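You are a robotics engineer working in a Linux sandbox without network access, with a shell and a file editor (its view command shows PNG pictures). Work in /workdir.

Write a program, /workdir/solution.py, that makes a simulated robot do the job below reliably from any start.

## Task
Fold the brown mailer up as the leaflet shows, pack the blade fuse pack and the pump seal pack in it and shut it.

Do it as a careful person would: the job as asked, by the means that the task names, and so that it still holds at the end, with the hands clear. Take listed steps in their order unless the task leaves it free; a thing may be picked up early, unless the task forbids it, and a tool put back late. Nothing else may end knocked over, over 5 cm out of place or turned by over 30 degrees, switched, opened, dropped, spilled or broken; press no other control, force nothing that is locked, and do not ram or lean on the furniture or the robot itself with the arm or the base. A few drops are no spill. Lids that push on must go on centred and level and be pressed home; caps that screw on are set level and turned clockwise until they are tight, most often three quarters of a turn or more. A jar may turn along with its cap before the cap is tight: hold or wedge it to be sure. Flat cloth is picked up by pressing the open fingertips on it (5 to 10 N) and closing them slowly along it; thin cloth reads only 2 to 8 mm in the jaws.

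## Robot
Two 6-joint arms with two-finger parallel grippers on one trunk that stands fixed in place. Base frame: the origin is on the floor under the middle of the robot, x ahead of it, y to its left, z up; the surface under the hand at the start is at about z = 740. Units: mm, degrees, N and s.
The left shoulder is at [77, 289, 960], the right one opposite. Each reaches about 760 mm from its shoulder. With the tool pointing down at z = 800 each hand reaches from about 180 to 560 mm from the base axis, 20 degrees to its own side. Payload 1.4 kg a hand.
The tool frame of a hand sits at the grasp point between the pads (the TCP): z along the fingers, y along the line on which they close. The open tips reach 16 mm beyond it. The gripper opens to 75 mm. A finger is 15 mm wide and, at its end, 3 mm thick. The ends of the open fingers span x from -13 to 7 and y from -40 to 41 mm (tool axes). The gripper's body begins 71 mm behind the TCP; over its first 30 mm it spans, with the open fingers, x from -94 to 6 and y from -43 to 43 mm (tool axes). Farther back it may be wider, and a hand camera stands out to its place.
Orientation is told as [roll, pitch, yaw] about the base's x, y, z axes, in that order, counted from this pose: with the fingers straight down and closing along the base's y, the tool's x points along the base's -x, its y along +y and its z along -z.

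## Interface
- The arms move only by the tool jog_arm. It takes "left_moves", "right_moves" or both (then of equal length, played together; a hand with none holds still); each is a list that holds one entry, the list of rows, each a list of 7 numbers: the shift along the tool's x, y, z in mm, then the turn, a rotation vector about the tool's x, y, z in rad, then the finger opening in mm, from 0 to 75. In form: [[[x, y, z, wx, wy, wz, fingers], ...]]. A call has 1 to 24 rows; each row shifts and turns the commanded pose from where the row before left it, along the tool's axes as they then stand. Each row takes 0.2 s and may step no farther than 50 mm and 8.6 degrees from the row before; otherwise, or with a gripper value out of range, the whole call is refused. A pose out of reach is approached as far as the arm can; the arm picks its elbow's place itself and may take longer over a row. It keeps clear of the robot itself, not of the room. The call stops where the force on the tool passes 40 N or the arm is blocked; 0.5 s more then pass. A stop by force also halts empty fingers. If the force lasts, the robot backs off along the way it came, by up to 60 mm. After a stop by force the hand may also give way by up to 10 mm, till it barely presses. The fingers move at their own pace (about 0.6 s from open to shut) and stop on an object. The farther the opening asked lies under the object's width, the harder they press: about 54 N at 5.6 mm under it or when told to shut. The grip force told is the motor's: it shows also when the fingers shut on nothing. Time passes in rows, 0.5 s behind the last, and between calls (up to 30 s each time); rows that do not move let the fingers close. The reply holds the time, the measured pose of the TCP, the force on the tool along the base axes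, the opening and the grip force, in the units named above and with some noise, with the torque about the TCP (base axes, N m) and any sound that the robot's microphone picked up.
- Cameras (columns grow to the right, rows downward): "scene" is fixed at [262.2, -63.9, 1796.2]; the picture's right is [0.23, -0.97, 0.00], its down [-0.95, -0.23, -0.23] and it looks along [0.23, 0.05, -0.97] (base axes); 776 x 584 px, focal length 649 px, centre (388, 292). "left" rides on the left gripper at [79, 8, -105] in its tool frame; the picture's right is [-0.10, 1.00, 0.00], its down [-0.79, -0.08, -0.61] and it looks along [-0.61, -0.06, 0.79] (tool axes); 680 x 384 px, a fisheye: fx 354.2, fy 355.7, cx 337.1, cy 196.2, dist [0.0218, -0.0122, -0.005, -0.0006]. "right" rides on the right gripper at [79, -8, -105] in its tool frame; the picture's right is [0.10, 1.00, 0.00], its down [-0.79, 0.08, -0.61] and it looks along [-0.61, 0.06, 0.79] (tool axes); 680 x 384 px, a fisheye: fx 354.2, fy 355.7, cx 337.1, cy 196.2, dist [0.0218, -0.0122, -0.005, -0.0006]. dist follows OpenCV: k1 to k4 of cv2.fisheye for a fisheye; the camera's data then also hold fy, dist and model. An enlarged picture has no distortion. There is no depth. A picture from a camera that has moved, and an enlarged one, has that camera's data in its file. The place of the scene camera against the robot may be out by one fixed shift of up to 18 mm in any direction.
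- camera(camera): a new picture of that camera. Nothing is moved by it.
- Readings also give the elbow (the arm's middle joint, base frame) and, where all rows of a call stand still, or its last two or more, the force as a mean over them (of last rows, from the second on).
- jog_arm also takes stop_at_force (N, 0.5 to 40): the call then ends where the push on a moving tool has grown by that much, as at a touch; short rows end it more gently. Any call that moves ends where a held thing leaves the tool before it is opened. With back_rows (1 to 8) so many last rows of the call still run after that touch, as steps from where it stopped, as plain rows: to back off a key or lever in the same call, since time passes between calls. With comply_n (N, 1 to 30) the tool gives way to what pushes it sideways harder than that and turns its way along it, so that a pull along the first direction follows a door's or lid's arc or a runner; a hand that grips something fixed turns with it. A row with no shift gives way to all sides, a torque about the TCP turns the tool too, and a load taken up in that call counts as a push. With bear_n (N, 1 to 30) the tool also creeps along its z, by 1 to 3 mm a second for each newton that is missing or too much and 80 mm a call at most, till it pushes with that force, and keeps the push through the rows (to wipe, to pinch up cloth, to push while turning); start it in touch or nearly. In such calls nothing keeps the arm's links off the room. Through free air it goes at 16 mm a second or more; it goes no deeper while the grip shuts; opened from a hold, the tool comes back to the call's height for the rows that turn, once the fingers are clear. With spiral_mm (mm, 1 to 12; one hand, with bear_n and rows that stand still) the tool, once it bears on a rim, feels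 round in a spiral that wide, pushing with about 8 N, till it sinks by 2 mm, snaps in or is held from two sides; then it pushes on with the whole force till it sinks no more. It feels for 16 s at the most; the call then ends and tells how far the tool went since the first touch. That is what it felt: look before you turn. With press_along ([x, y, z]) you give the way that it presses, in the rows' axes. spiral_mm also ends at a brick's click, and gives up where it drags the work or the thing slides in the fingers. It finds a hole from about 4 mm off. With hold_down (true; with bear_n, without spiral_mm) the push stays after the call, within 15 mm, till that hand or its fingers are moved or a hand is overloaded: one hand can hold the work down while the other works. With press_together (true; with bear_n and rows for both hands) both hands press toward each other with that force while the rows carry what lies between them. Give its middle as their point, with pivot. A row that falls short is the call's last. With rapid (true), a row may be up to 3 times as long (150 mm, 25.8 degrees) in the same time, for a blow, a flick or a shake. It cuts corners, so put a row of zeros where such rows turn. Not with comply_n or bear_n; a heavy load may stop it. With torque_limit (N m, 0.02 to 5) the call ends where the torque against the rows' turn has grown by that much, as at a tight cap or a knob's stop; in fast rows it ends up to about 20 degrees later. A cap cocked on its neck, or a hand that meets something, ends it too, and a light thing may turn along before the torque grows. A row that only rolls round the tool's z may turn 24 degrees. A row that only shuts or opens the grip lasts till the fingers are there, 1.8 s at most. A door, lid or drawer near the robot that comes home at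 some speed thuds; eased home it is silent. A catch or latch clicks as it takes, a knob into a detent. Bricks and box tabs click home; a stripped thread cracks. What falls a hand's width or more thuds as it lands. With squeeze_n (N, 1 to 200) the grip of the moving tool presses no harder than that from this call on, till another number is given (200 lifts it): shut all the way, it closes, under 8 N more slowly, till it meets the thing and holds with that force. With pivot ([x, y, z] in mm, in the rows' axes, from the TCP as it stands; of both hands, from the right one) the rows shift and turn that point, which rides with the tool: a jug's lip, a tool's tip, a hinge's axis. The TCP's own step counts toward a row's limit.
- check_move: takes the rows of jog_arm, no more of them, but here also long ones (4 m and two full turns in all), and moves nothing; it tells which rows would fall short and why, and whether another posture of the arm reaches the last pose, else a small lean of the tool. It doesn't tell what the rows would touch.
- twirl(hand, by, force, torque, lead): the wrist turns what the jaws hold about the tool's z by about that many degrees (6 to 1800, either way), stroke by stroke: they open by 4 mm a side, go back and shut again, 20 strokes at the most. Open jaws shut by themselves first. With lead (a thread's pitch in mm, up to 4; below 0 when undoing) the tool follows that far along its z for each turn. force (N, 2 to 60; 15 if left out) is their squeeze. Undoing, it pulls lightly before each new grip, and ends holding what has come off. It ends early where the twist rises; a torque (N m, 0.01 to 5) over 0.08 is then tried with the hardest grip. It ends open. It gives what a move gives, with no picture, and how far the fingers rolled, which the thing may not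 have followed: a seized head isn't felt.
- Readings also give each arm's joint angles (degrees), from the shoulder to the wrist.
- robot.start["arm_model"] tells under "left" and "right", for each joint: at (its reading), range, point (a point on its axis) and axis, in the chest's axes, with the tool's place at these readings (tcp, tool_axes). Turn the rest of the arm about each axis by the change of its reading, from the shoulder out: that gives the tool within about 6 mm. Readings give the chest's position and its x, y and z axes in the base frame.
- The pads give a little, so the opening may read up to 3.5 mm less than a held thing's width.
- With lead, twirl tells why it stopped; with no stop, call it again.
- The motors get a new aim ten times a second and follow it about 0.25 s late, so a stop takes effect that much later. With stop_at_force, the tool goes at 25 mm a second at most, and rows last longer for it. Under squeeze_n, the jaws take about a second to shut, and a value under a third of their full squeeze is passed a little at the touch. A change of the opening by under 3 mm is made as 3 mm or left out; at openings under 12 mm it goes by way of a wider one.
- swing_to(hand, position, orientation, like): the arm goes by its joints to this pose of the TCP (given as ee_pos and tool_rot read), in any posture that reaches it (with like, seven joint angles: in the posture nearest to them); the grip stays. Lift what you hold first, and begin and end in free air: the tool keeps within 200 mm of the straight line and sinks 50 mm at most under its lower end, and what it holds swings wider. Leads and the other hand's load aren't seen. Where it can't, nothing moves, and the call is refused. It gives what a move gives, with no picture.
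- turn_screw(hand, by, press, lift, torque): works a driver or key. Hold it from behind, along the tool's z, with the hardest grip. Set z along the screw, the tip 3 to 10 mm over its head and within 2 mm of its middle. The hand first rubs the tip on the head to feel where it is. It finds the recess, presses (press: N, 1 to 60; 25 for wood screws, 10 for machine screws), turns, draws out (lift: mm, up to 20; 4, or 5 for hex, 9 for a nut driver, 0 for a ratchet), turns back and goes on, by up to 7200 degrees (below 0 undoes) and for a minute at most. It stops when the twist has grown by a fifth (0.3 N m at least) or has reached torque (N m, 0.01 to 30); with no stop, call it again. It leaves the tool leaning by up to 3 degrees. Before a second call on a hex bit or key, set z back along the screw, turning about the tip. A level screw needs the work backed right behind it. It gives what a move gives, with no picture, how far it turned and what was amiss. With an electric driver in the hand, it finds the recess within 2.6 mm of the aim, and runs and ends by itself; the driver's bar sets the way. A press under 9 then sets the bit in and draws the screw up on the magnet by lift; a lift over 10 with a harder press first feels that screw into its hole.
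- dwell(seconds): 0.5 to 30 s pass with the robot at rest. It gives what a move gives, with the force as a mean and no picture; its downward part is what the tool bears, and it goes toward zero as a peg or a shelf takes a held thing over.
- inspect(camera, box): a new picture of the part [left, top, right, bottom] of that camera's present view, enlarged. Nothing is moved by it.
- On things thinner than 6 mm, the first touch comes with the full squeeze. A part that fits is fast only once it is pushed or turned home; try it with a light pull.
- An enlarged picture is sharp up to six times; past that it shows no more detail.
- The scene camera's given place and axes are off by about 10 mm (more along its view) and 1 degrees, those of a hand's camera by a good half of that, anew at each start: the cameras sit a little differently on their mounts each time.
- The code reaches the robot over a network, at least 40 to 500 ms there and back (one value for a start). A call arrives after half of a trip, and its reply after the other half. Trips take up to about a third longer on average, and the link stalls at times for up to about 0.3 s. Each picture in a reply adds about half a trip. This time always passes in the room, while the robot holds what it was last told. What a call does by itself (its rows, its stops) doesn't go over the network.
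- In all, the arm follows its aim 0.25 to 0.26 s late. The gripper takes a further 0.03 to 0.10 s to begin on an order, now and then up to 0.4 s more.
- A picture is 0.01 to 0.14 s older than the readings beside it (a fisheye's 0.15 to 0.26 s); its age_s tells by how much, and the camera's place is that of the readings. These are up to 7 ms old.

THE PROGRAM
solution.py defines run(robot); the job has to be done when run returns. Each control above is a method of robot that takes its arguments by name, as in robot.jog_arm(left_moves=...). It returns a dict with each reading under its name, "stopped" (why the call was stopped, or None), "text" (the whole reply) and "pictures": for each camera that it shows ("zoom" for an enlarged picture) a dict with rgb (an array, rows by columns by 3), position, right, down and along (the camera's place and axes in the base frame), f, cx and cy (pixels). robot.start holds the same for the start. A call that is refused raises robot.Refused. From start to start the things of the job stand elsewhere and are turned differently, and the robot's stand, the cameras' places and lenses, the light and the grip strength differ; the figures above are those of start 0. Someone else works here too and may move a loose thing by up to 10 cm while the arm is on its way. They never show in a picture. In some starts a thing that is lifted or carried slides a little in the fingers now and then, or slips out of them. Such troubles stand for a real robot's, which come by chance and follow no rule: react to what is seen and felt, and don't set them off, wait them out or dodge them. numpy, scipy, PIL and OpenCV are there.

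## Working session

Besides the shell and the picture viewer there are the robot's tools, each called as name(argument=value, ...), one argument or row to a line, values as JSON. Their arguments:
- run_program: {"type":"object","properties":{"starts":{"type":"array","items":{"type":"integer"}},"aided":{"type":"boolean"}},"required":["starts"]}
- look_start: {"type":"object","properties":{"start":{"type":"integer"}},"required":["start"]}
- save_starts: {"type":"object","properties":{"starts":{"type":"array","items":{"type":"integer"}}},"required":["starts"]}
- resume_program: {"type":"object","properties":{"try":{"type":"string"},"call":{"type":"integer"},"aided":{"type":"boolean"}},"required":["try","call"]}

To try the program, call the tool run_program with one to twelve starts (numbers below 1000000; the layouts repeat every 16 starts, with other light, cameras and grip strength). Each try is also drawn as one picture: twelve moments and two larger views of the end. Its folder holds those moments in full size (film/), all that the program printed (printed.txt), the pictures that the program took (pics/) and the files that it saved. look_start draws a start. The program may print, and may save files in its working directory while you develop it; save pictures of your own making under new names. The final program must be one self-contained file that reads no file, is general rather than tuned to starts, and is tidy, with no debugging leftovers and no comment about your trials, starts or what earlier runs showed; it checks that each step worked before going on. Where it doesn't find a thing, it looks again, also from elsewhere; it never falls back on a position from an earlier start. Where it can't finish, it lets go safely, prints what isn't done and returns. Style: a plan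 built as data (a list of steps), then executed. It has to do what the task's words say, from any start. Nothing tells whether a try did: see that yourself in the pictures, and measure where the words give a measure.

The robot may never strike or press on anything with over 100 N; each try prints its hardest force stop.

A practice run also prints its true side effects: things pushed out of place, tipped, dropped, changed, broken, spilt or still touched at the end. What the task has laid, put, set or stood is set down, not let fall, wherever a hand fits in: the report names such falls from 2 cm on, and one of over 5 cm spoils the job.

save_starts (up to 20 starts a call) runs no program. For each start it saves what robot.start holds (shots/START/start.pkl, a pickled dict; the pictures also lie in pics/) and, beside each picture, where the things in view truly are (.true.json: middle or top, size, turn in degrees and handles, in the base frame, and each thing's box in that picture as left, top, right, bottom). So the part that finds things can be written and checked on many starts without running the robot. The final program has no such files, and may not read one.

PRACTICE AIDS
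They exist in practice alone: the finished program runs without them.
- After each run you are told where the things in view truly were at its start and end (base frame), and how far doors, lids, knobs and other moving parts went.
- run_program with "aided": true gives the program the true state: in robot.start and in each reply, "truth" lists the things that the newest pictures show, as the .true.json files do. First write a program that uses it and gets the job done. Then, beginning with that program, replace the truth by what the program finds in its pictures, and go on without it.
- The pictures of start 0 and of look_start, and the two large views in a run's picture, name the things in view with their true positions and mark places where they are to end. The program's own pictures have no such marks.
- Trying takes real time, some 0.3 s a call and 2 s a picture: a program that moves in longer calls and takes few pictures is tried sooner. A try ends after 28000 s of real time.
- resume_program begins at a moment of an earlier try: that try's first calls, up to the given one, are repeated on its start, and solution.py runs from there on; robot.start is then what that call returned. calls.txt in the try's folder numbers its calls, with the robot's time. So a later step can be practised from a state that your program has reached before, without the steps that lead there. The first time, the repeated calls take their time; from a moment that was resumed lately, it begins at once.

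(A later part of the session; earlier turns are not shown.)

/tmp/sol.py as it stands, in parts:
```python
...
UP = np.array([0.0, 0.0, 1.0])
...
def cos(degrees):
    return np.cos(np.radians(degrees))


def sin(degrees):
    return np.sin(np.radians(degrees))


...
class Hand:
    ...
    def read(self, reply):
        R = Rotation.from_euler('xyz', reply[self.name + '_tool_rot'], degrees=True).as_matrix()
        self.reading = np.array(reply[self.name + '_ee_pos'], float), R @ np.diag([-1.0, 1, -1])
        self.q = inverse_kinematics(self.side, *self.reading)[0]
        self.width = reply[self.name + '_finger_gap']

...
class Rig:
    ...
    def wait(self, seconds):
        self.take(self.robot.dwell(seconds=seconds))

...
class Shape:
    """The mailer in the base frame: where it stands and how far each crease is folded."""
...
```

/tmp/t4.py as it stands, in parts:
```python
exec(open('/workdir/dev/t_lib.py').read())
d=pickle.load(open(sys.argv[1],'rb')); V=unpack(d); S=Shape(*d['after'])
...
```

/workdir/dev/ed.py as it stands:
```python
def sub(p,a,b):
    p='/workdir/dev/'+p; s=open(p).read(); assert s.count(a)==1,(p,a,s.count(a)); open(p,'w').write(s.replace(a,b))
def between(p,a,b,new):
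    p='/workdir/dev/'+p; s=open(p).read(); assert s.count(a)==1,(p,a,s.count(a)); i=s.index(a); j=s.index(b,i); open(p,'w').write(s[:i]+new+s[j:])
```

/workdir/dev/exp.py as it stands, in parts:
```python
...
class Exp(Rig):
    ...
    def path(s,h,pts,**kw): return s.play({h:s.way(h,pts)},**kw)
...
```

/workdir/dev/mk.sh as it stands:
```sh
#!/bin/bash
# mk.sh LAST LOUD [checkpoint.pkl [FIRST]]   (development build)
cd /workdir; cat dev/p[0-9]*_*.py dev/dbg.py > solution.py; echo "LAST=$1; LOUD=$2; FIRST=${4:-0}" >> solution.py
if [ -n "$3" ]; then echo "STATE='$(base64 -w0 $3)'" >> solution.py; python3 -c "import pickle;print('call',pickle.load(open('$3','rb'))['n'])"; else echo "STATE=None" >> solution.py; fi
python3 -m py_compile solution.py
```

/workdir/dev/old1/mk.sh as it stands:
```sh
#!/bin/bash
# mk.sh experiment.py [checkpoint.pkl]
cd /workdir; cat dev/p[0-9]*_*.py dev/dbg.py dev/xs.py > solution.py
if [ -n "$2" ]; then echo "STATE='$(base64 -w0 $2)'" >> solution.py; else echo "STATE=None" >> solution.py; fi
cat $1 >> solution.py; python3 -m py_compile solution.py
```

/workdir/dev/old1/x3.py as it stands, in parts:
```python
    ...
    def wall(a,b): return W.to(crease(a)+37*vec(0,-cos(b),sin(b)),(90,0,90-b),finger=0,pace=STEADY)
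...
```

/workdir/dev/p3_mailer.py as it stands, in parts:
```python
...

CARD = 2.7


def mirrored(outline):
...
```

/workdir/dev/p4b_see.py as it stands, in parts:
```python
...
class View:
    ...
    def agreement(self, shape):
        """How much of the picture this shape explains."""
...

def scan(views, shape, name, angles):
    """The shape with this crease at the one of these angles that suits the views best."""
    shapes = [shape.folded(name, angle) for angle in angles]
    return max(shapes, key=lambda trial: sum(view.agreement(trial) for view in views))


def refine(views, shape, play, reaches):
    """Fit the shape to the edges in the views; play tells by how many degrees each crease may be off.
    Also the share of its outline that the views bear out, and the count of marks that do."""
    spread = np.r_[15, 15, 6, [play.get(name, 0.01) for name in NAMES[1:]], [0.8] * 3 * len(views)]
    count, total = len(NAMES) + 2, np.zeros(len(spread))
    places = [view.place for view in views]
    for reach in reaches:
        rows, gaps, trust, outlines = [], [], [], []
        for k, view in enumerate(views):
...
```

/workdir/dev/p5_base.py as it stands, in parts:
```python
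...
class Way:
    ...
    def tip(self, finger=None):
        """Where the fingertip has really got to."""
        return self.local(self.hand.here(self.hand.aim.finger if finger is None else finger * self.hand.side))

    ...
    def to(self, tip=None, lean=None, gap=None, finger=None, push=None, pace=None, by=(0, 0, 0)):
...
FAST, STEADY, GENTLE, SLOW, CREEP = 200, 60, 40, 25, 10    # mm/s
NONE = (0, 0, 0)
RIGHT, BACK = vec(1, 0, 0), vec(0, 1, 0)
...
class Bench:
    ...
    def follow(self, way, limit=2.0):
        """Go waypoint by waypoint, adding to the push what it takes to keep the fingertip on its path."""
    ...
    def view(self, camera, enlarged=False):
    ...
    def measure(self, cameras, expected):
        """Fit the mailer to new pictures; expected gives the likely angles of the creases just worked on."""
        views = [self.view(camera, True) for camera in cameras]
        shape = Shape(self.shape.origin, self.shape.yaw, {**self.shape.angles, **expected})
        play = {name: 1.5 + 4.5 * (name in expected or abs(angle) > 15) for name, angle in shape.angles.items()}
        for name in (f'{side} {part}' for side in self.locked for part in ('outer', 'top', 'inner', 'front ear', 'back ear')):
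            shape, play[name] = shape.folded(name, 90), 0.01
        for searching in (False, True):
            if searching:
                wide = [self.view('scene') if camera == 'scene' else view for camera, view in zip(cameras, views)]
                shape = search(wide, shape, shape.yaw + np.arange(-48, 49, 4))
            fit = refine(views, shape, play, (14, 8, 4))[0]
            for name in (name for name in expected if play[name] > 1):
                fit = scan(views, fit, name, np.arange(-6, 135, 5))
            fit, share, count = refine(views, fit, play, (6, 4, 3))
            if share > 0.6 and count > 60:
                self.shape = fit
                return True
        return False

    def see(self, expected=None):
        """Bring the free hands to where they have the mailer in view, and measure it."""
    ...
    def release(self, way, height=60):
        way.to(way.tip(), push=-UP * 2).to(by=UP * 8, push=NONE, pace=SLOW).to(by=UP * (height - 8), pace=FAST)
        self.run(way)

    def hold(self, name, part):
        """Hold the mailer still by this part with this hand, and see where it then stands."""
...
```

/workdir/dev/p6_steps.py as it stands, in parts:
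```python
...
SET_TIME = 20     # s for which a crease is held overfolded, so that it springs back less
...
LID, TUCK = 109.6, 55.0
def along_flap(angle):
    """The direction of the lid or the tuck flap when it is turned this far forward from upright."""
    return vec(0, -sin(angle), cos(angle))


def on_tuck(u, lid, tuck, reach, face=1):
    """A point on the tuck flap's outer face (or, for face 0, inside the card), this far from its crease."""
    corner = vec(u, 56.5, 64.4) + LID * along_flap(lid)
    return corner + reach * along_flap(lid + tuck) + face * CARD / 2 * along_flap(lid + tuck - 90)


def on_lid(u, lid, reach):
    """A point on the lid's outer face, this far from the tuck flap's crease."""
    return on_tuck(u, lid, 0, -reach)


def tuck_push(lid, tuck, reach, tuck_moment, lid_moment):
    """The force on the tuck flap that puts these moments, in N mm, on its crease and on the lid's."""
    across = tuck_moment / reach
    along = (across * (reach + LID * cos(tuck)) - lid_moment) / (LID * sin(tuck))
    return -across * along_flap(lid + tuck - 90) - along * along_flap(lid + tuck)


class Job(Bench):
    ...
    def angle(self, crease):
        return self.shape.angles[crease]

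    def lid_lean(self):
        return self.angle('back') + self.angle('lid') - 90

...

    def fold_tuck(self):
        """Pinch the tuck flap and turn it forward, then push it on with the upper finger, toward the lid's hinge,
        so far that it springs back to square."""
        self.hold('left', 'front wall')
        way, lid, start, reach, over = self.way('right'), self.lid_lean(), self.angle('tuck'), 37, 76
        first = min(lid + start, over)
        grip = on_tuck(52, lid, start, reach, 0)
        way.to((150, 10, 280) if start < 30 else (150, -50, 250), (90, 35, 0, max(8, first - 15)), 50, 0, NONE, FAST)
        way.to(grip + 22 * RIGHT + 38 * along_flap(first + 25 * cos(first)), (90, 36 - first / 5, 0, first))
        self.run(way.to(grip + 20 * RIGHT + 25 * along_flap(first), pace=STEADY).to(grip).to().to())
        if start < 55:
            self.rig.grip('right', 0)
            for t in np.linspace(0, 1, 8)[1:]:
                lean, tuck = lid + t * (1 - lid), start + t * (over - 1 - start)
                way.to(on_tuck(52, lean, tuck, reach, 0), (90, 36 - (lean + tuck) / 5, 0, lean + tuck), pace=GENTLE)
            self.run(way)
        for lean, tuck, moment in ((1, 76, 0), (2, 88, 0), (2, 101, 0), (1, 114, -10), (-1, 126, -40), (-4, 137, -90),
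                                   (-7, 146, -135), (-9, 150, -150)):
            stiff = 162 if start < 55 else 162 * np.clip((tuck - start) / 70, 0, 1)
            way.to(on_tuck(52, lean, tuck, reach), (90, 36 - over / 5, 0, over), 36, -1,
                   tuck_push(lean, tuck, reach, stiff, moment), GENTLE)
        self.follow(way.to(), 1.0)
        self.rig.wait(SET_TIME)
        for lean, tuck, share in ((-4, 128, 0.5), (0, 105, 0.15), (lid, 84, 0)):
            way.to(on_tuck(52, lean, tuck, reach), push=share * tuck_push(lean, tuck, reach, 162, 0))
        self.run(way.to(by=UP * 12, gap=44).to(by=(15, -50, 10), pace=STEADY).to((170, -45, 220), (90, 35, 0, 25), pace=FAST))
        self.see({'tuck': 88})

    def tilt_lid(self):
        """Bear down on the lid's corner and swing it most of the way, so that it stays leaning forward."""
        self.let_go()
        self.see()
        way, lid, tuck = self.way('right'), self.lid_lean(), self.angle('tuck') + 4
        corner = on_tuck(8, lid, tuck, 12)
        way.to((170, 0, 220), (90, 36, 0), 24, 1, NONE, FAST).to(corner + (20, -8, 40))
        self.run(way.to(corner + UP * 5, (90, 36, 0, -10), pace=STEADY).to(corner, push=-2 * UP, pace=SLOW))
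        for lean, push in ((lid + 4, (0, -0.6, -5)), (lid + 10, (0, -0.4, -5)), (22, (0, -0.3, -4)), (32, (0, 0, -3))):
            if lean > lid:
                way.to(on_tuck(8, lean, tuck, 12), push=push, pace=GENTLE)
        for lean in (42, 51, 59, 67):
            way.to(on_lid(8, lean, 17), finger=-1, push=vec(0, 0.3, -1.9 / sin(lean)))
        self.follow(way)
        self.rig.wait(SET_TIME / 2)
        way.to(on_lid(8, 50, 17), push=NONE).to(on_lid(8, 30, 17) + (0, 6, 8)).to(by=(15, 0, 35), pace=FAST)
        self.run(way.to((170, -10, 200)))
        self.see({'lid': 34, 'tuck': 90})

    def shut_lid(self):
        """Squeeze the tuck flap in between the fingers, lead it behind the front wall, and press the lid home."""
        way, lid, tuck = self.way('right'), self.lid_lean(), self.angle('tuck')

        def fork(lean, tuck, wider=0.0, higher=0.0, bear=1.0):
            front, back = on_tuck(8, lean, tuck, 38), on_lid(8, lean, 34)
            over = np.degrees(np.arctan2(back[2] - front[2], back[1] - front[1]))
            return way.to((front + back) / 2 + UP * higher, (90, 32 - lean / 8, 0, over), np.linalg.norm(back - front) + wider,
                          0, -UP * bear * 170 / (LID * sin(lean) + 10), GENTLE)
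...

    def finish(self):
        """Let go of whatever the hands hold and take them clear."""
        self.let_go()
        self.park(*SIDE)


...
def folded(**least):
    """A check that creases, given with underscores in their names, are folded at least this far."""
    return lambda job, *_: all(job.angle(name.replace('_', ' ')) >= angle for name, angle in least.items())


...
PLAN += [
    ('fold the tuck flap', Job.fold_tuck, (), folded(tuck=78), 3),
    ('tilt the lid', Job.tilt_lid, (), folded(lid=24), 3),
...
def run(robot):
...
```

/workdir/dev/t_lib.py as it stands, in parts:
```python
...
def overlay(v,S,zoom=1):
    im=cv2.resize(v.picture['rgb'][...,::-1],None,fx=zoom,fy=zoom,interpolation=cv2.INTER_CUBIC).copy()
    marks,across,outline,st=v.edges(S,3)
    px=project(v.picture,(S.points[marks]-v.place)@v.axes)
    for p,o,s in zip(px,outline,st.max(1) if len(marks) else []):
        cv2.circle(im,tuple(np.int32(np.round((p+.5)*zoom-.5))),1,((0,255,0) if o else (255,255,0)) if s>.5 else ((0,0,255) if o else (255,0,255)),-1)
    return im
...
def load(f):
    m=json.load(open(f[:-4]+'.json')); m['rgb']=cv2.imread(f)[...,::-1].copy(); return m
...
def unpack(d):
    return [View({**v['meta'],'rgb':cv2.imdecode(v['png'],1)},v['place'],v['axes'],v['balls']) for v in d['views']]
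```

```bash
cd /workdir; cat > /tmp/e1.py <<'E'
import sys; sys.path.insert(0,'/workdir/dev')
from ed import *
between('p6_steps.py', "    def fold_tuck(self):", "    def tilt_lid(self):", '''    def fold_tuck(self):
        """Pinch the tuck flap and turn it forward, then push it on with the upper finger, toward the lid's hinge.
        It is left well short of square, so that it will bear on the front wall and keep the lid shut."""
        self.hold('left', 'front wall')
        way, lid, start, reach, over = self.way('right'), self.lid_lean(), self.angle('tuck'), 40, 82
        first = min(lid + start, over)

        def bend(tuck, lid_moment, gap):
            lean, stiff = lid + lid_moment / 14, 162 if start < 50 else 162 * np.clip((tuck - start) / 60, 0, 1)
            return way.to(on_tuck(52, lean, tuck, reach - 2), (90, 25, 0, over), gap, -1,
                          tuck_push(lean, tuck, reach - 2, stiff, lid_moment), GENTLE)

        grip = on_tuck(52, lid, start, reach, 0)
        way.to((150, 10, 280) if start < 30 else (150, -50, 250), (90, 32, 0, max(8, first - 15)), 50, 0, NONE, FAST)
        way.to(grip + 22 * RIGHT + 38 * along_flap(first + 25 * cos(first)), (90, 25, 0, first))
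        self.run(way.to(grip + 20 * RIGHT + 25 * along_flap(first), pace=STEADY).to(grip).to().to())
        if start < 50:
            self.rig.grip('right', 0)
            for t in np.linspace(0, 1, 8)[1:]:
                lean, tuck = lid - 3 * t, start + t * (over - lid + 3 - start)
                way.to(on_tuck(52, lean, tuck, reach, 0), (90, 25, 0, lean + tuck), push=1.7 * t * BACK, pace=GENTLE)
            self.run(way)
            self.run(bend(over - lid + 3, -40, 0))
        for tuck, lid_moment, gap in ((88, 0, 13), (95, 25, 18), (104, 20, 24), (113, -10, 24), (120, -45, 24), (122, -55, 24)):
            bend(tuck, lid_moment, gap)
        self.follow(way)
        self.rig.wait(3)
        for tuck, share, gap in ((105, 0.5, 24), (85, 0.15, 30), (64, 0, 44)):
            way.to(on_tuck(52, lid, tuck, reach), gap=gap, push=share * tuck_push(lid, tuck, reach, 162, 0))
        self.run(way.to(by=UP * 8).to(by=(15, -50, 18), pace=STEADY).to((170, -45, 220), (90, 35, 0, 25), pace=FAST))
        self.see({'tuck': 62})

''')
between('p6_steps.py', "    def shut_lid(self):", "    def finish(self):", '''    def tuck_in(self):
        """Squeeze the tuck flap in between the fingers and lead it behind the front wall. The rear finger stays on the lid."""
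        way, lid, tuck = self.way('right'), self.lid_lean(), self.angle('tuck')

        def fork(lean, tuck, wider=0.0, higher=0.0, bear=1.0):
            front, back = on_tuck(8, lean, tuck, 38), on_lid(8, lean, 34)
            over = np.degrees(np.arctan2(back[2] - front[2], back[1] - front[1]))
            return way.to((front + back) / 2 + UP * higher, (90, 32 - lean / 8, 0, over),
                          min(75, np.linalg.norm(back - front) + wider), 0, -UP * bear * 170 / (LID * sin(lean) + 10), GENTLE)

        way.to((170, -10, 200), (90, 32, 0), 75, 0, NONE, FAST)
        fork(lid, tuck, 16, 40, 0).aims[-1].pace = FAST
        self.run(fork(lid, tuck, 16, 0, 0))
        for share, bend, bear in ((0.15, 0, 0.35), (0.3, 0.25, 0.5), (0.45, 0.5, 0.6), (0.65, 0.78, 0.75)):
            fork(lid + share * (52 - lid), tuck + bend * (114 - tuck), bear=bear)
        for squeeze in (114, 124, 134):
            self.follow(fork(52, squeeze, bear=0.9), 1.0)
            if self.measure(['scene', 'left'], {'lid': 52, 'tuck': 112}) and self.angle('tuck') > 108:
                way = self.way('right')
                for lean in (57, 62, 67):
                    fork(lean, squeeze)
                self.follow(way, 1.0)
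                way.to(finger=-1).to(lean=(90, 25, 0, 15), gap=48, push=(0, -0.5, -3)).to(lean=(90, 25, 0, -3), gap=60)
                return self.run(way.to(gap=75))
        fork(42, 95, bear=0.3)
        fork(36, 75, 16, 0, 0)
        self.run(fork(36, 75, 16, 45, 0).to((170, -10, 200), pace=FAST))
        return False

    def shut_lid(self):
        """Lead the tuck flap in, unless it is inside already, and press the lid home."""
        way, lid = self.way('right'), self.lid_lean()
        if lid > ENTRY:
            way.to(on_lid(8, lid, 32) + UP * 50, (90, 25, 0, -3), 75, -1, NONE, FAST)
            self.run(way.to(by=UP * -40, pace=STEADY).to(by=UP * -10, pace=SLOW))
        if lid > ENTRY or self.tuck_in():
            way = self.way('right')
            reach = LID - np.linalg.norm((way.tip() - on_tuck(0, 0, 0, -LID, 0))[1:])
            for lean in (75, 82, 88, 91):
                way.to(on_lid(8, max(lean, lid), reach), push=-4.5 * UP, pace=GENTLE)
            self.follow(way, 1.0)
            self.run(way.to(way.tip() - UP, push=-12 * UP))
            self.rig.wait(SET_TIME)
            self.release(way, 70)
        self.see({'lid': 90, 'tuck': 68})

''')
sub('p6_steps.py', "folded(tuck=78), 3)", "folded(tuck=57), 3)")
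sub('p6_steps.py', "corner = on_tuck(8, lid, tuck, 12)", "corner = on_tuck(8, lid, tuck, 12)")
sub('p6_steps.py', "self.see({'lid': 34, 'tuck': 90})", "self.see({'lid': 34, 'tuck': tuck})")
sub('p3_mailer.py', "CARD = 2.7\n", "CARD = 2.7\nENTRY = 62    # the lid's angle from which on the tuck flap is behind the front wall\n")
between('p4b_see.py', "def scan(views", "def refine(views", '''def scan(views, shape, name):
    """The shape with this crease at the angle that suits the views best."""
    shapes = [shape.folded(name, angle) for angle in range(-5, 91 if name == 'lid' else 135, 5)]
    if name in ('lid', 'tuck'):
        shapes = [trial.folded('tuck', min(104, 180 - trial.angles['lid'])) if trial.angles['lid'] > ENTRY else trial
                  for trial in shapes]
    return max(shapes, key=lambda trial: sum(view.agreement(trial) for view in views))


''')
sub('p5_base.py', "scan(views, fit, name, np.arange(-6, 135, 5))", "scan(views, fit, name)")
E
python3 /tmp/e1.py; cat /tmp/t4.py; cat dev/t_lib.py; cat dev/fake.py
```

```text
exec(open('/workdir/dev/t_lib.py').read())
d=pickle.load(open(sys.argv[1],'rb')); V=unpack(d); S=Shape(*d['after'])
T=Shape(S.origin,S.yaw,{**S.angles,'lid':d['ang']['lid'],'tuck':d['ang']['tuck']})
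rows=[]
for sh in (S,T):
    ims=[overlay(v,sh,1) for v in V]; ims=[cv2.resize(i,None,fx=384/i.shape[0],fy=384/i.shape[0]) for i in ims]
    ims=[ims[0]]+[i[:, 120:620] for i in ims[1:]]; rows.append(np.hstack(ims))
cv2.imwrite('/tmp/m.png',np.vstack(rows))
for a in range(55,100,4): print(a,[round(v.agreement(Shape(S.origin,S.yaw,{**S.angles,'lid':a,'tuck':min(104,180-a)}))) for v in V],[round(v.agreement(S.folded('lid',a))) for v in V])
import sys,pickle,json,glob,time
for f in ('p1_geom','p2_arm','p3_mailer','p4_vision','p4b_see'): exec(open(f'/workdir/dev/{f}.py').read())
np.set_printoptions(precision=1,suppress=True,linewidth=200)
def overlay(v,S,zoom=1):
    im=cv2.resize(v.picture['rgb'][...,::-1],None,fx=zoom,fy=zoom,interpolation=cv2.INTER_CUBIC).copy()
    marks,across,outline,st=v.edges(S,3)
    px=project(v.picture,(S.points[marks]-v.place)@v.axes)
    for p,o,s in zip(px,outline,st.max(1) if len(marks) else []):
        cv2.circle(im,tuple(np.int32(np.round((p+.5)*zoom-.5))),1,((0,255,0) if o else (255,255,0)) if s>.5 else ((0,0,255) if o else (255,0,255)),-1)
    return im
def short(n): return {'front': 'F', 'back': 'B', 'lid': 'lid', 'tuck': 'tk'}.get(n) or (('e' + n.split()[1][0].upper()) if 'ear' in n else n.split()[1][0]) + n[0].upper()
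def load(f):
    m=json.load(open(f[:-4]+'.json')); m['rgb']=cv2.imread(f)[...,::-1].copy(); return m
def calview(f,ck):
    p=load(f); d=pickle.load(open(ck,'rb')); n=f.split('_')[-1][:-4]; place,axes=camera_pose(p)
    if n not in SIDE: return View(p,place+d['job']['scene'][0],d['job']['scene'][1]@axes,np.zeros((1,4)))
    h=Hand.__new__(Hand); h.__dict__.update(d['hands'][n]); h.aim=Aim(**{**h.aim,'push':(0,0,0)}); R=rot(rotvec(axes))@h.mount[1].T; h.q=inverse_kinematics(h.side,place-R@h.mount[0],R)[0]
    return View(p,*h.camera(),np.zeros((1,4)))
def unpack(d):
    return [View({**v['meta'],'rgb':cv2.imdecode(v['png'],1)},v['place'],v['axes'],v['balls']) for v in d['views']]
"""kinematic dry run of solution.py: python3 dev/fake.py [start]"""
import sys,pickle,json,numpy as np,os
sys.path.insert(0,'/workdir'); os.makedirs('/tmp/fake',exist_ok=True); os.chdir('/tmp/fake')
import solution as S
from scipy.spatial.transform import Rotation as Rot
class Fake:
    class Refused(Exception): pass
    def __init__(s,n):
        s.start=pickle.load(open(f'/workdir/shots/{n}/start.pkl','rb')); s.start['truth']=json.load(open([f'/workdir/shots/{n}/pics/'+f for f in os.listdir(f'/workdir/shots/{n}/pics') if 'scene' in f and 'true' in f][0]))['things']
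        s.P={h:[np.array(s.start[h+'_ee_pos']),Rot.from_euler('xyz',s.start[h+'_tool_rot'],degrees=True).as_matrix()@np.diag([-1.,1,-1]),75] for h in S.SIDE}; s.t=0
        if S.STATE:
            d=pickle.loads(S.base64.b64decode(S.STATE)); s.start['truth']=None
            for h in S.SIDE: s.P[h]=[*d['hands'][h]['command'],d['hands'][h]['opening']]
    def reply(s):
        r=dict(text='click' if sys._getframe(1).f_code.co_name=='jog_arm' else '',stopped=None,time=s.t)
        for h,(p,R,g) in s.P.items():
            r[h+'_ee_pos']=p; r[h+'_tool_rot']=Rot.from_matrix(R@np.diag([-1.,1,-1])).as_euler('xyz',degrees=True); r[h+'_finger_gap']=g; r[h+'_joint angles']=[0]*7
        return r
    def jog_arm(s,**k):
        for h in S.SIDE:
            for r in k.get(h+'_moves',[[]])[0]:
                assert np.linalg.norm(r[:3])<50 and np.linalg.norm(r[3:6])<.15 and 0<=r[6]<=75
                p,R,_=s.P[h]; s.P[h]=[p+R@r[:3],R@S.rot(r[3:6]),r[6]]
        s.t+=.7+.2*len((k.get('left_moves') or k.get('right_moves'))[0]); return s.reply()
    def swing_to(s,**k): return s.reply()
    def dwell(s,seconds): s.t+=seconds; return s.reply()
    def camera(s,camera): return dict(pictures={camera:dict(s.start['pictures'][camera])})
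S.FAKE=True
_here=S.Hand.here
def here(self,finger=0): return self.aim.by_finger(finger) if hasattr(self,"aim") else _here(self,finger)
S.Hand.here=here
n=int(sys.argv[1]) if sys.argv[1:] else 12; F=Fake(n); T={t['name']:t for t in json.load(open(f'/workdir/shots/{n}/pics/000_scene.true.json'))['things']}
EDGE={0:225,1:200,2:265,3:295,4:165,5:275,6:170,7:335,8:250,9:265,10:175,11:145,12:230,13:180,14:145,15:225}
P={k:(S.vec(*T[k]['centre'][:2],740),T[k]['yaw']) for k in S.PACKS}; packed=set()
def survey(J):
    J.park(*S.SIDE)
    if J.surveyed is None: m=T['brown mailer']; J.shape=S.Shape(S.vec(*m['centre'][:2],740),m['yaw'],J.shape.angles)
    return True
S.Bench.survey=survey; S.table_front=lambda v:EDGE[n]; S.Bench.view=lambda *a:None; S.find_pack=lambda v,k,*a:P[k]
_grip=S.Rig.grip
def grip(s,name,o,sq=200):
    _grip(s,name,o,sq); k='blade fuse pack' if name=='left' else 'pump seal pack'; f=sys._getframe(1).f_code.co_name
    if f=='put_aside': P[k]=(s.hands[name].aim.tip*S.vec(1,1,0)+S.UP*740,0)
    if f=='pack': packed.add(k)
    if sq==12: s.hands[name].width=50
    return s.hands[name].width
S.Rig.grip=grip; S.Job.is_packed=lambda J,k:k in packed
if os.path.exists('log.txt'): os.remove('log.txt')
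S.run(F)
```

```bash
cd /workdir; dev/mk.sh 99 0 runs/071_start12/ck_29.pkl; sed -i 's/    def reply(s):/    def reply(s):\n        s.start["time"]=100 if S.STATE else 0/' dev/fake.py; sed -i 's/^n=int(sys.argv/S.FAKE=True\nn=int(sys.argv/' dev/fake.py; sed -i 's/^S.run(F)/F.start["time"]=100 if S.STATE else 0\nS.run(F)/' dev/fake.py; python3 dev/fake.py 12 2>&1 | tail -40
```

```text
call 592
  !! fold_tuck:1512 right ik 0  wp0 q=[ 50.8  27.9 157.6 -87.6 113.1 -83.5]
  !! fold_tuck:1512 right ik -3  wp0 q=[ 51.3  30.9 157.9 -90.9 113.7 -83.4]
  !! fold_tuck:1512 right ik -5  wp0 q=[ 51.1  34.1 157.3 -93.4 113.4 -83.4]
  !! fold_tuck:1512 right ik -6  wp0 q=[ 50.1  35.6 156.2 -94.  112.5 -83.6]
  !! fold_tuck:1512 right ik -6  wp0 q=[ 49.1  36.6 155.1 -93.9 111.5 -83.7]
  !! fold_tuck:1512 right ik -6  wp0 q=[ 48.8  36.9 154.8 -93.9 111.2 -83.8]
  !! fold_tuck:1516 right ik -5  wp0 q=[ 51.   34.1 157.2 -93.4 113.3 -83.5]
  !! tilt_lid:1532 right body vs tuck -1 wp0
  !! tilt_lid:1532 right body vs tuck -1 wp0
  !! tilt_lid:1532 right body vs tuck -1 wp0
  !! tilt_lid:1532 right wrist vs tuck 8 wp0
  !! tilt_lid:1532 right body vs tuck -1 wp0
  !! tilt_lid:1532 right wrist vs tuck 2 wp0
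  !! tilt_lid:1535 right body vs tuck -1 wp0
  !! tuck_in:1554 right body vs tuck 8 wp0
  !! shut_lid:1578 right body vs lid 6 wp0
  !! shut_lid:1578 right body vs tuck 6 wp0
  !! shut_lid:1578 right body vs lid 2 wp0
  !! shut_lid:1578 right body vs tuck 2 wp0
  !! shut_lid:1578 right body vs lid -1 wp0
  !! shut_lid:1578 right body vs tuck 1 wp0
  !! shut_lid:1579 right body vs lid -1 wp0
  !! shut_lid:1579 right body vs tuck 0 wp0
  !! release:966 right body vs lid -1 wp0
  !! release:966 right body vs tuck 0 wp0
steps 29 30 31 DONE t=108
```

```bash
cd /workdir; python3 - <<'E'
import sys; sys.path.insert(0,'/workdir/dev')
from ed import *
sub('p6_steps.py',"self.angle('tuck'), 40, 82","self.angle('tuck'), 40, 77")
sub('p6_steps.py',"(90, 25, 0, over), gap, -1","(90, 22, 0, over), gap, -1")
sub('p6_steps.py',"cos(first)), (90, 25, 0, first))","cos(first)), (90, 22, 0, first))")
sub('p6_steps.py',"(90, 25, 0, lean + tuck)","(90, 22, 0, lean + tuck)")
sub('p6_steps.py',"((88, 0, 13), (95, 25, 18), (104, 20, 24)","((84, 0, 13), (93, 25, 18), (103, 20, 24)")
E
dev/mk.sh 99 0 runs/071_start12/ck_29.pkl;  python3 dev/fake.py 12 2>&1 | grep fold_tuck
```

```text
call 592
```

resume_program(
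  try="071_start12",
  call=592,
  aided=true,
)

```text
start 12: the program ran to its end; ended at 1260 s after 116 calls; force stops 0; side effects: none; picture: runs/074_start12/film.png
truly, at the start (base frame, mm): brown mailer middle [423.0, -52.0, 741.0], turned -79.0 degrees; blade fuse pack middle [403.0, 315.0, 749.0], turned -10.0 degrees; brown mailer inside top [427.0, -51.0, 743.0], turned -79.0 degrees; pump seal pack middle [416.0, -358.0, 749.0], turned -89.0 degrees; brown mailer right front ear middle [360.0, -186.0, 741.0], turned to -0.0 degrees (shut 90.0, open 0.0); brown mailer left front ear middle [316.0, 50.0, 741.0], turned to -0.0 degrees (shut 90.0, open 0.0); brown mailer left wall top middle [393.0, 110.0, 741.0], turned to 0.0 degrees (shut 90.0, open 0.0); brown mailer left outer wall middle [399.0, 76.0, 741.0], turned to -0.0 degrees (shut 90.0, open 0.0); brown mailer left inner wall middle [386.0, 144.0, 741.0], turned to 0.0 degrees (shut 90.0, open 0.0); brown mailer right outer wall middle [447.0, -180.0, 741.0], turned to -0.0 degrees (shut 90.0, open 0.0); brown mailer right wall top middle [454.0, -214.0, 741.0], turned to 0.0 degrees (shut 90.0, open 0.0); brown mailer front wall middle [337.0, -68.0, 741.0], turned to 0.0 degrees (shut 90.0, open 0.0); brown mailer right inner wall middle [460.0, -248.0, 741.0], turned to 0.0 degrees (shut 90.0, open 0.0); brown mailer left back ear middle [486.0, 82.0, 741.0], turned to 0.0 degrees (shut 90.0, open 0.0); brown mailer right back ear middle [531.0, -154.0, 741.0], turned to 0.0 degrees (shut 90.0, open 0.0); brown mailer back wall middle [510.0, -35.0, 741.0], turned to -0.0 degrees (shut 90.0, open 0.0)
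truly, at the end (base frame, mm): brown mailer middle [496.0, -10.0, 741.0], turned -87.0 degrees; blade fuse pack middle [488.0, 26.0, 752.0], turned 4.0 degrees; pump seal pack middle [493.0, -51.0, 752.0], turned 2.0 degrees; brown mailer right lid wing middle [501.0, -95.0, 830.0], turned to 93.8 degrees (shut 90.0, open 0.0); brown mailer right wall top middle [500.0, -105.0, 805.0], turned to 83.6 degrees (shut 90.0, open 0.0); brown mailer left lid wing middle [492.0, 75.0, 830.0], turned to 94.2 degrees (shut 90.0, open 0.0); brown mailer left wall top middle [491.0, 85.0, 804.0], turned to 92.3 degrees (shut 90.0, open 0.0); brown mailer right outer wall middle [501.0, -108.0, 773.0], turned to 89.6 degrees (shut 90.0, open 0.0); brown mailer right front ear middle [469.0, -107.0, 771.0], turned to 89.5 degrees (shut 90.0, open 0.0); brown mailer right inner wall middle [500.0, -101.0, 774.0], turned to 95.7 degrees (shut 90.0, open 0.0); brown mailer left front ear middle [459.0, 83.0, 771.0], turned to 89.5 degrees (shut 90.0, open 0.0); brown mailer left outer wall middle [490.0, 88.0, 773.0], turned to 89.6 degrees (shut 90.0, open 0.0); brown mailer left inner wall middle [491.0, 81.0, 773.0], turned to 87.0 degrees (shut 90.0, open 0.0); brown mailer tuck flap middle [452.0, -12.0, 875.0], turned to 72.1 degrees (shut 90.0, open 0.0); brown mailer lid middle [514.0, -9.0, 845.0], turned to 40.7 degrees (shut 90.0, open 0.0); brown mailer front wall middle [439.0, -13.0, 773.0], turned to 90.4 degrees (shut 90.0, open 0.0)
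truly, parts that move: brown mailer right front ear turns from 90 (shut) to 0 (open) degrees: -0 at the start, -0 to 89.5 on the way, 89.5 at the end; brown mailer left front ear turns from 90 (shut) to 0 (open) degrees: -0 at the start, -0 to 89.5 on the way, 89.5 at the end; brown mailer left wall top turns from 90 (shut) to 0 (open) degrees: 0 at the start, 0 to 92.4 on the way, 92.3 at the end; brown mailer left outer wall turns from 90 (shut) to 0 (open) degrees: -0 at the start, -0 to 89.6 on the way, 89.6 at the end; brown mailer left inner wall turns from 90 (shut) to 0 (open) degrees: 0 at the start, 0 to 87 on the way, 87 at the end; brown mailer right outer wall turns from 90 (shut) to 0 (open) degrees: -0 at the start, -0 to 89.6 on the way, 89.6 at the end; brown mailer right wall top turns from 90 (shut) to 0 (open) degrees: 0 at the start, 0 to 83.7 on the way, 83.6 at the end; brown mailer front wall turns from 90 (shut) to 0 (open) degrees: 0 at the start, 0 to 90.5 on the way, 90.4 at the end
  >>#630 right hand out of reach, approached as far as the arm can: row 9 (row 9: joint 4 at its end (1 is at the shoulder); short by 32.0 mm and 6.0 degrees)
  >>#683 right hand out of reach, approached as far as the arm can: row 19 (row 19: joint 4 at its end (1 is at the shoulder); short by 33.0 mm and 1.0 degrees)
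  >>#703 right hand out of reach, approached as far as the arm can: row 11 (row 11: joint 4 at its end (1 is at the shoulder); short by 8.0 mm and 0.0 degrees)
FAILED 31 shut the lid call 708: could not shut the lid | ['F=77(90) lid=61 tk=94(86) wR=85(94) tR=90(84) iR=90(96)', 'F=77(90) lid=65 tk=105(86) wR=84(94) tR=90(84) iR=90(96)', 'F=77(90) lid=67 tk=106(86) wR=83(94) tR=90(84) iR=90(96)', 'F=81(90) lid=40 tk=74(72) wR=85(94) tR=90(84) iR=90(96)']
steps 29 30 31+++  t=1259
```

```bash
cd /workdir; cat runs/074_start12/log.txt | cut -c1-200
```

```text
29 fold the tuck flap call 592 t=1098
      .593 fold_tuck r[52 50 211] e[-0 1 -2] p[0 0 0] g50 | eFR=90 eFL=90 tL=92 oL=90 iL=87 oR=90 tR=84 F=90 iR=96 eBL=90 eBR=90 B=89 wL=94 lid=4 wR=94 | 383 -9 -87
      .595 fold_tuck r[53 19 180] e[1 1 -3] p[0 1.7 0 ] g2 | tk=74 | 383 -9 -87
      .596 fold_tuck r[51 20 183] e[-1 0 -0] p[-0  1.9 -4.8] g2 |  | 383 -9 -87
      .597 fold_tuck r[52 12 173] e[-0 -1 -4] p[-0  1.7 -4.4] g13 | lid=8 tk=88 | 383 -9 -87
      .598 fold_tuck r[51  9 169] e[-1 -0 -1] p[0  1.7 -3.7] g19 | tk=92 | 383 -9 -87
      .599 fold_tuck r[51 13 165] e[-1 2 2] p[0.1 1.7 -3.5] g24 | tk=101 | 383 -9 -87
      .600 fold_tuck r[50 19 162] e[-2 2 4] p[0.2 1.7 -3.6] g24 | lid=5 tk=109 | 383 -9 -87
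      .601 fold_tuck r[50 24 157] e[-2 1 0] p[0.3 1.6 -3.8] g24 | tk=122 | 383 -9 -87
      .602 fold_tuck r[50 24 155] e[-2 -0 -1] p[0.5 1.6 -3.9] g24 | tk=125 | 383 -9 -87
      .604 fold_tuck r[174 -36 220] e[4 9 0] p[0 0 0] g44 | lid=7 tk=72 | 383 -9 -87
      .605 see r[196 -32 132] e[1 -2 -3] p[0 0 0] g44 |  | 383 -9 -87
   #607 387,-10,-88 d4,-1,-1 q0.94/181 F=91 B=90 lid=4(7) tk=77(72) eFL=90 eBL=90 wL=100(94) oL=90 tL=90(92) iL=90(87) eFR=90 eBR=90 wR=92(94) oR=90 tR=90(84) iR=90(96)
30 tilt the lid call 607 t=1125
      .608 let_go l[53 -57 44] e[-2 1 2] p[-0 0 0] g3 |  | 383 -9 -87
      .610 let_go l[172 -60 131] e[2 10 1] p[-0 0 0] g36 |  | 383 -9 -87
      .611 see l[194 -29 134] e[-1 1 -1] p[-0 0 0] g36 |  | 383 -9 -87
   #614 387,-10,-88 d4,-1,-1 q0.91/315 wL=100(94) tR=90(84) iR=90(96)
      .615 tilt_lid r[9 36 181] e[1 1 5] p[0 0 -2] g24 |  | 383 -9 -87
      .616 tilt_lid r[8 20 174] e[0 -8 0] p[0 -0.6 -5 ] g24 | lid=15 tk=87 | 383 -9 -87
      .617 tilt_lid r[8 12 172] e[0 -4 1] p[-0  0.3 -5 ] g24 | B=91 lid=18 | 383 -9 -87
      .618 tilt_lid r[8  6 169] e[0 2 4] p[-0  0.8 -4.1] g24 | lid=21 | 383 -9 -87
      .619 tilt_lid r[8 -15 156] e[0 -1 2] p[-0.1 0.9 -3.5] g24 | lid=33 | 383 -9 -87
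      .620 tilt_lid r[9 -8 133] e[1 -4 -1] p[-0.1 1.3 -3.5] g24 | lid=46 | 383 -9 -87
      .621 tilt_lid r[9 -15 125] e[1 -1 1] p[-0.2 1.7 -3 ] g24 | lid=52 | 383 -9 -87
      .622 tilt_lid r[8 -20 117] e[0 2 4] p[-0.2 1.7 -2.8] g24 | lid=58 tk=82 | 383 -9 -87
      .623 tilt_lid r[8 -27 103] e[-0 1 1] p[-0.3 1.6 -3 ] g24 | lid=68 tk=74 | 384 -9 -87
      .625 tilt_lid r[172 -10 200] e[2 0 0] p[0 0 0] g24 | lid=39 | 386 -9 -87
      .626 see r[196 -29 136] e[1 1 1] p[0 0 0] g24 |  | 386 -9 -87
   #629 390,-10,-88 d4,-1,-1 q0.87/239 lid=40 tk=36(72) tR=90(84) iR=90(96)
31 shut the lid call 629 t=1162
  !! tuck_in:1550 right ik -9 cmd wp1 q=[ 31.3  54.1  41.6  96.6  52.5 -58. ]
  >>#630 right hand out of reach, approached as far as the arm can: row 9 (row 9: joint 4 at its end (1 is at the shoulder); short by 32.0 mm and 6.0 degrees)
      .631 tuck_in STOP r[39 -22 182] e[0 0 0] p[0 0 0] g75 |  | 386 -9 -87
      .632 tuck_in r[8 -19 135] e[-0 6 -2] p[0  0 -0.7] g69 | lid=41 | 385 -8 -87
      .633 tuck_in r[8 -31 129] e[-0 -4 0] p[0 -0.5 -0.8] g65 |  | 373 -13 -90
      .634 tuck_in r[11 -39 119] e[3 -12 -1] p[0.1 -0.1 -1 ] g59 | lid=49 tk=77 | 373 -14 -90
      .635 tuck_in r[7 -25 112] e[-1 -2 0] p[-0.2 1 -1.2] g50 | lid=54 tk=86 | 393 -11 -89
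      .636 tuck_in r[8 -23 103] e[-0 -2 -1] p[-0.1 1 -1.5] g40 | lid=61 tk=87 | 403 -10 -89
   #638 407,-12,-89 d4,-2,-0 q0.82/115 F=78(90) lid=90(61) tk=91(87) wR=88(94) tR=90(84) iR=90(96)
      .639 tuck_in r[6 -42 99] e[-1 -7 -4] p[0  0 -1.6] g36 | lid=64 | 403 -10 -89
   #641 408,-12,-89 d5,-2,-0 q0.88/132 F=79(90) lid=65 tk=106(89) wR=88(94) tR=90(84) iR=90(96)
      .642 tuck_in r[7 -39 100] e[0 -6 -3] p[0  0 -1.6] g30 | tk=90 | 410 -11 -88
   #644 414,-12,-89 d4,-1,-1 q0.87/138 F=80(90) lid=65 tk=105(90) wR=88(94) tR=90(84) iR=90(96)
      .645 tuck_in r[170 -32 199] e[3 -0 -1] p[0 0 0] g74 | lid=40 tk=72 | 414 -10 -88
      .646 see l[196 -32 133] e[1 -2 -2] p[-0 0 0] g36 r[196 -29 134] e[1 1 -1] p[0 0 0] g74 |  | 414 -10 -88
   #649 418,-11,-89 d4,-1,-1 q0.80/259 F=91 lid=40 tk=75(72) wR=86(94) tR=90(84) iR=90(96)
      .650 tuck_in r[6 -26 126] e[-2 -4 0] p[0 0 0] g74 |  | 414 -10 -88
      .651 tuck_in r[8 -27 122] e[-0 -3 -1] p[0  0 -0.7] g59 | lid=47 tk=74 | 414 -10 -88
      .652 tuck_in r[11 -29 118] e[3 -6 -1] p[0  0.3 -0.9] g55 | lid=50 tk=78 | 414 -10 -88
      .653 tuck_in r[8 -24 114] e[0 -2 -1] p[-0.2 0.8 -0.9] g51 | lid=53 tk=83 | 422 -9 -88
      .654 tuck_in r[9 -27 108] e[1 -6 -1] p[-0.2 0.9 -1.1] g46 | lid=57 tk=85 | 423 -9 -88
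      .655 tuck_in r[8 -26 101] e[0 -5 -2] p[-0.2 0.9 -1.3] g42 | lid=62 tk=87 | 429 -8 -87
   #657 434,-9,-88 d3,-2,-1 q0.96/151 lid=60 tk=88 wR=86(94) tR=90(84) iR=90(96)
      .658 tuck_in r[9 -41 101] e[0 -6 -2] p[0  0 -1.6] g37 | tk=89 | 432 -8 -87
   #660 437,-9,-87 d5,-1,-0 q0.92/152 lid=62 tk=90 wR=85(94) tR=90(84) iR=90(96)
      .661 tuck_in r[10 -41 99] e[1 -8 -4] p[0  0 -1.6] g31 | lid=66 tk=85 | 438 -7 -87
   #663 443,-8,-87 d5,-1,0 q0.88/148 lid=65 tk=102(85) wR=84(94) tR=90(84) iR=90(96)
  !! tuck_in:1564 right ik 1  wp3 q=[ 10.8  33.   68.8  87.2  60.6 -79.4]
      .664 tuck_in r[174 -42 198] e[3 -2 -2] p[0 0 0] g75 | lid=41 tk=72 | 443 -6 -87
      .665 see l[195 -32 133] e[0 -2 -2] p[-0 0 0] g36 r[198 -31 134] e[3 -1 -1] p[0 0 0] g75 |  | 443 -6 -87
   #668 447,-8,-88 d4,-2,-1 q0.79/267 lid=41 tk=73 wR=86(94) tR=90(84) iR=90(96)
      .669 tuck_in r[5 -25 125] e[-3 -3 -0] p[0 0 0] g75 |  | 443 -6 -87
      .670 tuck_in r[7 -27 120] e[-1 -2 -4] p[0  0 -0.7] g60 | lid=48 | 443 -6 -87
      .671 tuck_in r[10 -29 117] e[2 -5 -2] p[0.1 0.2 -0.6] g56 | lid=50 tk=78 | 443 -6 -87
      .672 tuck_in r[9 -29 114] e[1 -6 -0] p[-0.1 0.7 -0.6] g51 | lid=53 tk=82 | 445 -6 -87
      .673 tuck_in r[8 -27 108] e[0 -6 -2] p[-0.1 0.9 -1 ] g46 | lid=57 tk=85 | 453 -5 -87
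      .674 tuck_in r[8 -24 102] e[0 -3 -2] p[-0.1 0.9 -1.2] g42 | lid=61 | 460 -4 -87
   #676 464,-6,-87 d4,-2,0 q0.95/143 lid=61 tk=87 wR=86(94) tR=90(84) iR=90(96)
      .677 tuck_in r[8 -43 98] e[-0 -8 -5] p[0  0 -1.6] g36 | lid=65 tk=87 | 461 -4 -87
   #679 466,-6,-87 d5,-2,0 q0.90/138 lid=65 tk=101(87) wR=85(94) tR=90(84) iR=90(96)
      .680 tuck_in r[9 -45 94] e[0 -12 -9] p[0  0 -1.6] g29 | lid=68 | 462 -4 -87
   #682 467,-6,-87 d1,-2,-1 q0.84/139 lid=67 tk=106(87) wR=83(94) tR=90(84) iR=90(96)
  !! tuck_in:1564 right ik -7  wp3 q=[ 10.5  43.3  51.9  94.6  60.8 -81. ]
  >>#683 right hand out of reach, approached as far as the arm can: row 19 (row 19: joint 4 at its end (1 is at the shoulder); short by 33.0 mm and 1.0 degrees)
      .684 tuck_in STOP r[78 -36 189] e[0 0 0] p[0 0 0] g75 | lid=41 tk=72 | 472 -3 -87
      .685 see l[194 -31 135] e[-1 -1 -0] p[-0 0 0] g36 r[199 -28 134] e[4 2 -1] p[0 0 0] g75 |  | 472 -3 -87
   #688 475,-4,-87 d3,-1,-0 q0.82/279 lid=41 tk=74 wR=85(94) tR=90(84) iR=90(96)
  !! tuck_in:1550 right ik 2  wp1 q=[ 30.3  53.3  40.9  79.8  62.7 -58.8]
      .689 tuck_in r[4 -25 131] e[-4 -2 6] p[0 0 0] g75 |  | 472 -3 -87
      .690 tuck_in r[5 -26 121] e[-3 -2 -3] p[0  0 -0.7] g59 | lid=48 | 472 -3 -87
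      .691 tuck_in r[10 -29 116] e[2 -5 -2] p[0.3 0.2 -0.7] g56 | lid=51 tk=77 | 471 -4 -87
      .692 tuck_in r[9 -24 113] e[1 -1 -1] p[0.1 0.7 -0.7] g51 | lid=53 tk=83 | 479 -3 -86
      .693 tuck_in r[10 -27 107] e[2 -5 -2] p[0  0.7 -0.8] g46 | lid=57 tk=85 | 481 -2 -86
      .694 tuck_in r[8 -22 103] e[0 -1 -1] p[-0.1 0.8 -1.1] g42 | lid=61 | 490 -1 -86
   #696 494,-2,-87 d4,-1,-1 q0.81/127 F=77(90) lid=61 tk=94(86) wR=85(94) tR=90(84) iR=90(96)
      .697 tuck_in r[9 -43 97] e[0 -6 -6] p[0  0 -1.6] g37 | lid=65 | 491 0 -86
   #699 495,-2,-86 d4,-2,-0 q0.88/140 F=77(90) lid=65 tk=105(86) wR=84(94) tR=90(84) iR=90(96)
      .700 tuck_in r[10 -43 95] e[1 -8 -8] p[0  0 -1.6] g31 | lid=68 | 495 0 -86
   #702 499,-2,-86 d4,-2,-0 q0.90/154 F=77(90) lid=67 tk=106(86) wR=83(94) tR=90(84) iR=90(96)
  !! tuck_in:1564 right ik -20  wp3 q=[ 10.3  58.4  24.2 107.5  60.9 -81.5]
  >>#703 right hand out of reach, approached as far as the arm can: row 11 (row 11: joint 4 at its end (1 is at the shoulder); short by 8.0 mm and 0.0 degrees)
      .704 tuck_in STOP r[8 -35 138] e[0 0 0] p[0 0 0] g75 | lid=44 tk=72 | 500 1 -86
      .705 see l[195 -31 134] e[-0 -1 -1] p[-0 0 0] g36 r[202 -31 133] e[7 -1 -2] p[0 0 0] g75 | lid=41 | 496 -10 -87
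   #708 499,-11,-87 d3,-1,-0 q0.71/233 F=81(90) lid=40 tk=74(72) wR=85(94) tR=90(84) iR=90(96)
FAILED 31 shut the lid call 708: could not shut the lid | ['F=77(90) lid=61 tk=94(86) wR=85(94) tR=90(84) iR=90(96)', 'F=77(90) lid=65 tk=105(86) wR=84(94) tR=90(84) iR=90(96)', 'F=77(90) lid=67 tk=10
```

View /workdir/runs/074_start12/film.png

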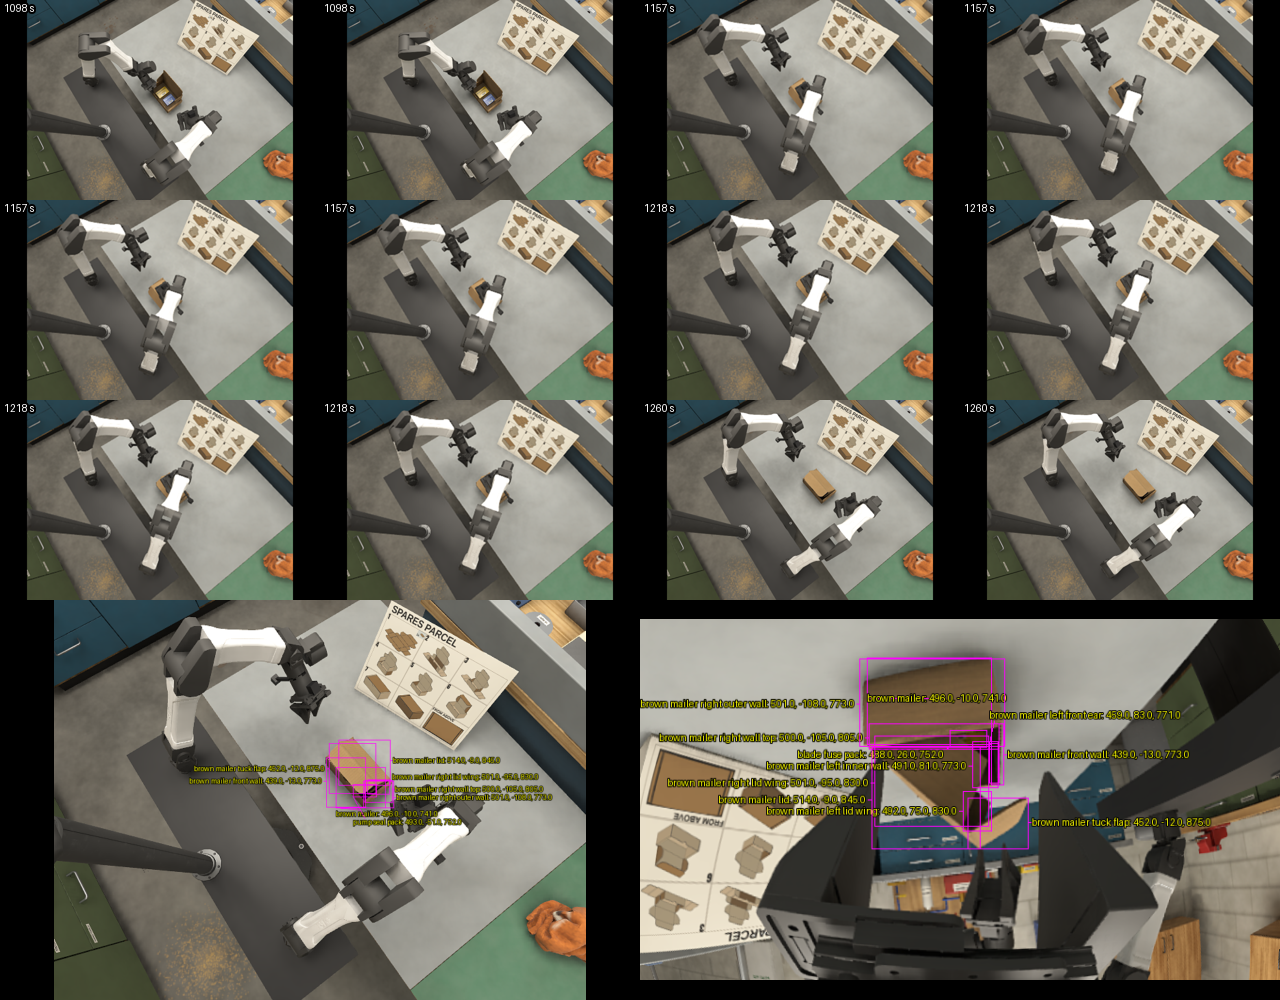

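```bash
cd /workdir; cat > /tmp/t5.py <<'E'
exec(open('/workdir/dev/t_lib.py').read())
rows=[]
for f in sys.argv[1:]:
    d=pickle.load(open(f,'rb')); V=unpack(d); S=Shape(*d['after'])
    T=Shape(S.origin,S.yaw,{**S.angles,'front':90,'lid':d['ang']['lid'],'tuck':d['ang']['tuck']})
    ims=[overlay(v,T,1) for v in V]; ims=[cv2.resize(i,None,fx=384/i.shape[0],fy=384/i.shape[0]) for i in ims]
    ims=[ims[0]]+[i[:, 120:620] for i in ims[1:]]; r=np.hstack(ims); rows.append(np.pad(r,((0,0),(0,1600-r.shape[1]),(0,0))))
    print(f,d['expected'],d['ang']['lid'],d['ang']['tuck'])
    for a in range(25,125,10): print(a,[round(v.agreement(T.folded('tuck',a))) for v in V])
cv2.imwrite('/tmp/m.png',np.vstack(rows))
E
python3 /tmp/t5.py runs/074_start12/see_0629.pkl runs/074_start12/see_0641.pkl
```

```text
runs/074_start12/see_0629.pkl {'lid': 34, 'tuck': np.float64(80.17428366240708)} 39.4 72.4
25 [154, 102, 91]
35 [158, 102, 91]
45 [152, 102, 91]
55 [155, 103, 91]
65 [156, 102, 91]
75 [157, 103, 91]
85 [164, 103, 91]
95 [140, 103, 92]
105 [133, 101, 92]
115 [132, 103, 93]
runs/074_start12/see_0641.pkl {'lid': 52, 'tuck': 112} 64.1 88.7
25 [101, 88]
35 [103, 86]
45 [102, 85]
55 [103, 85]
65 [103, 84]
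75 [103, 84]
85 [103, 98]
95 [103, 92]
105 [103, 99]
115 [104, 94]
```

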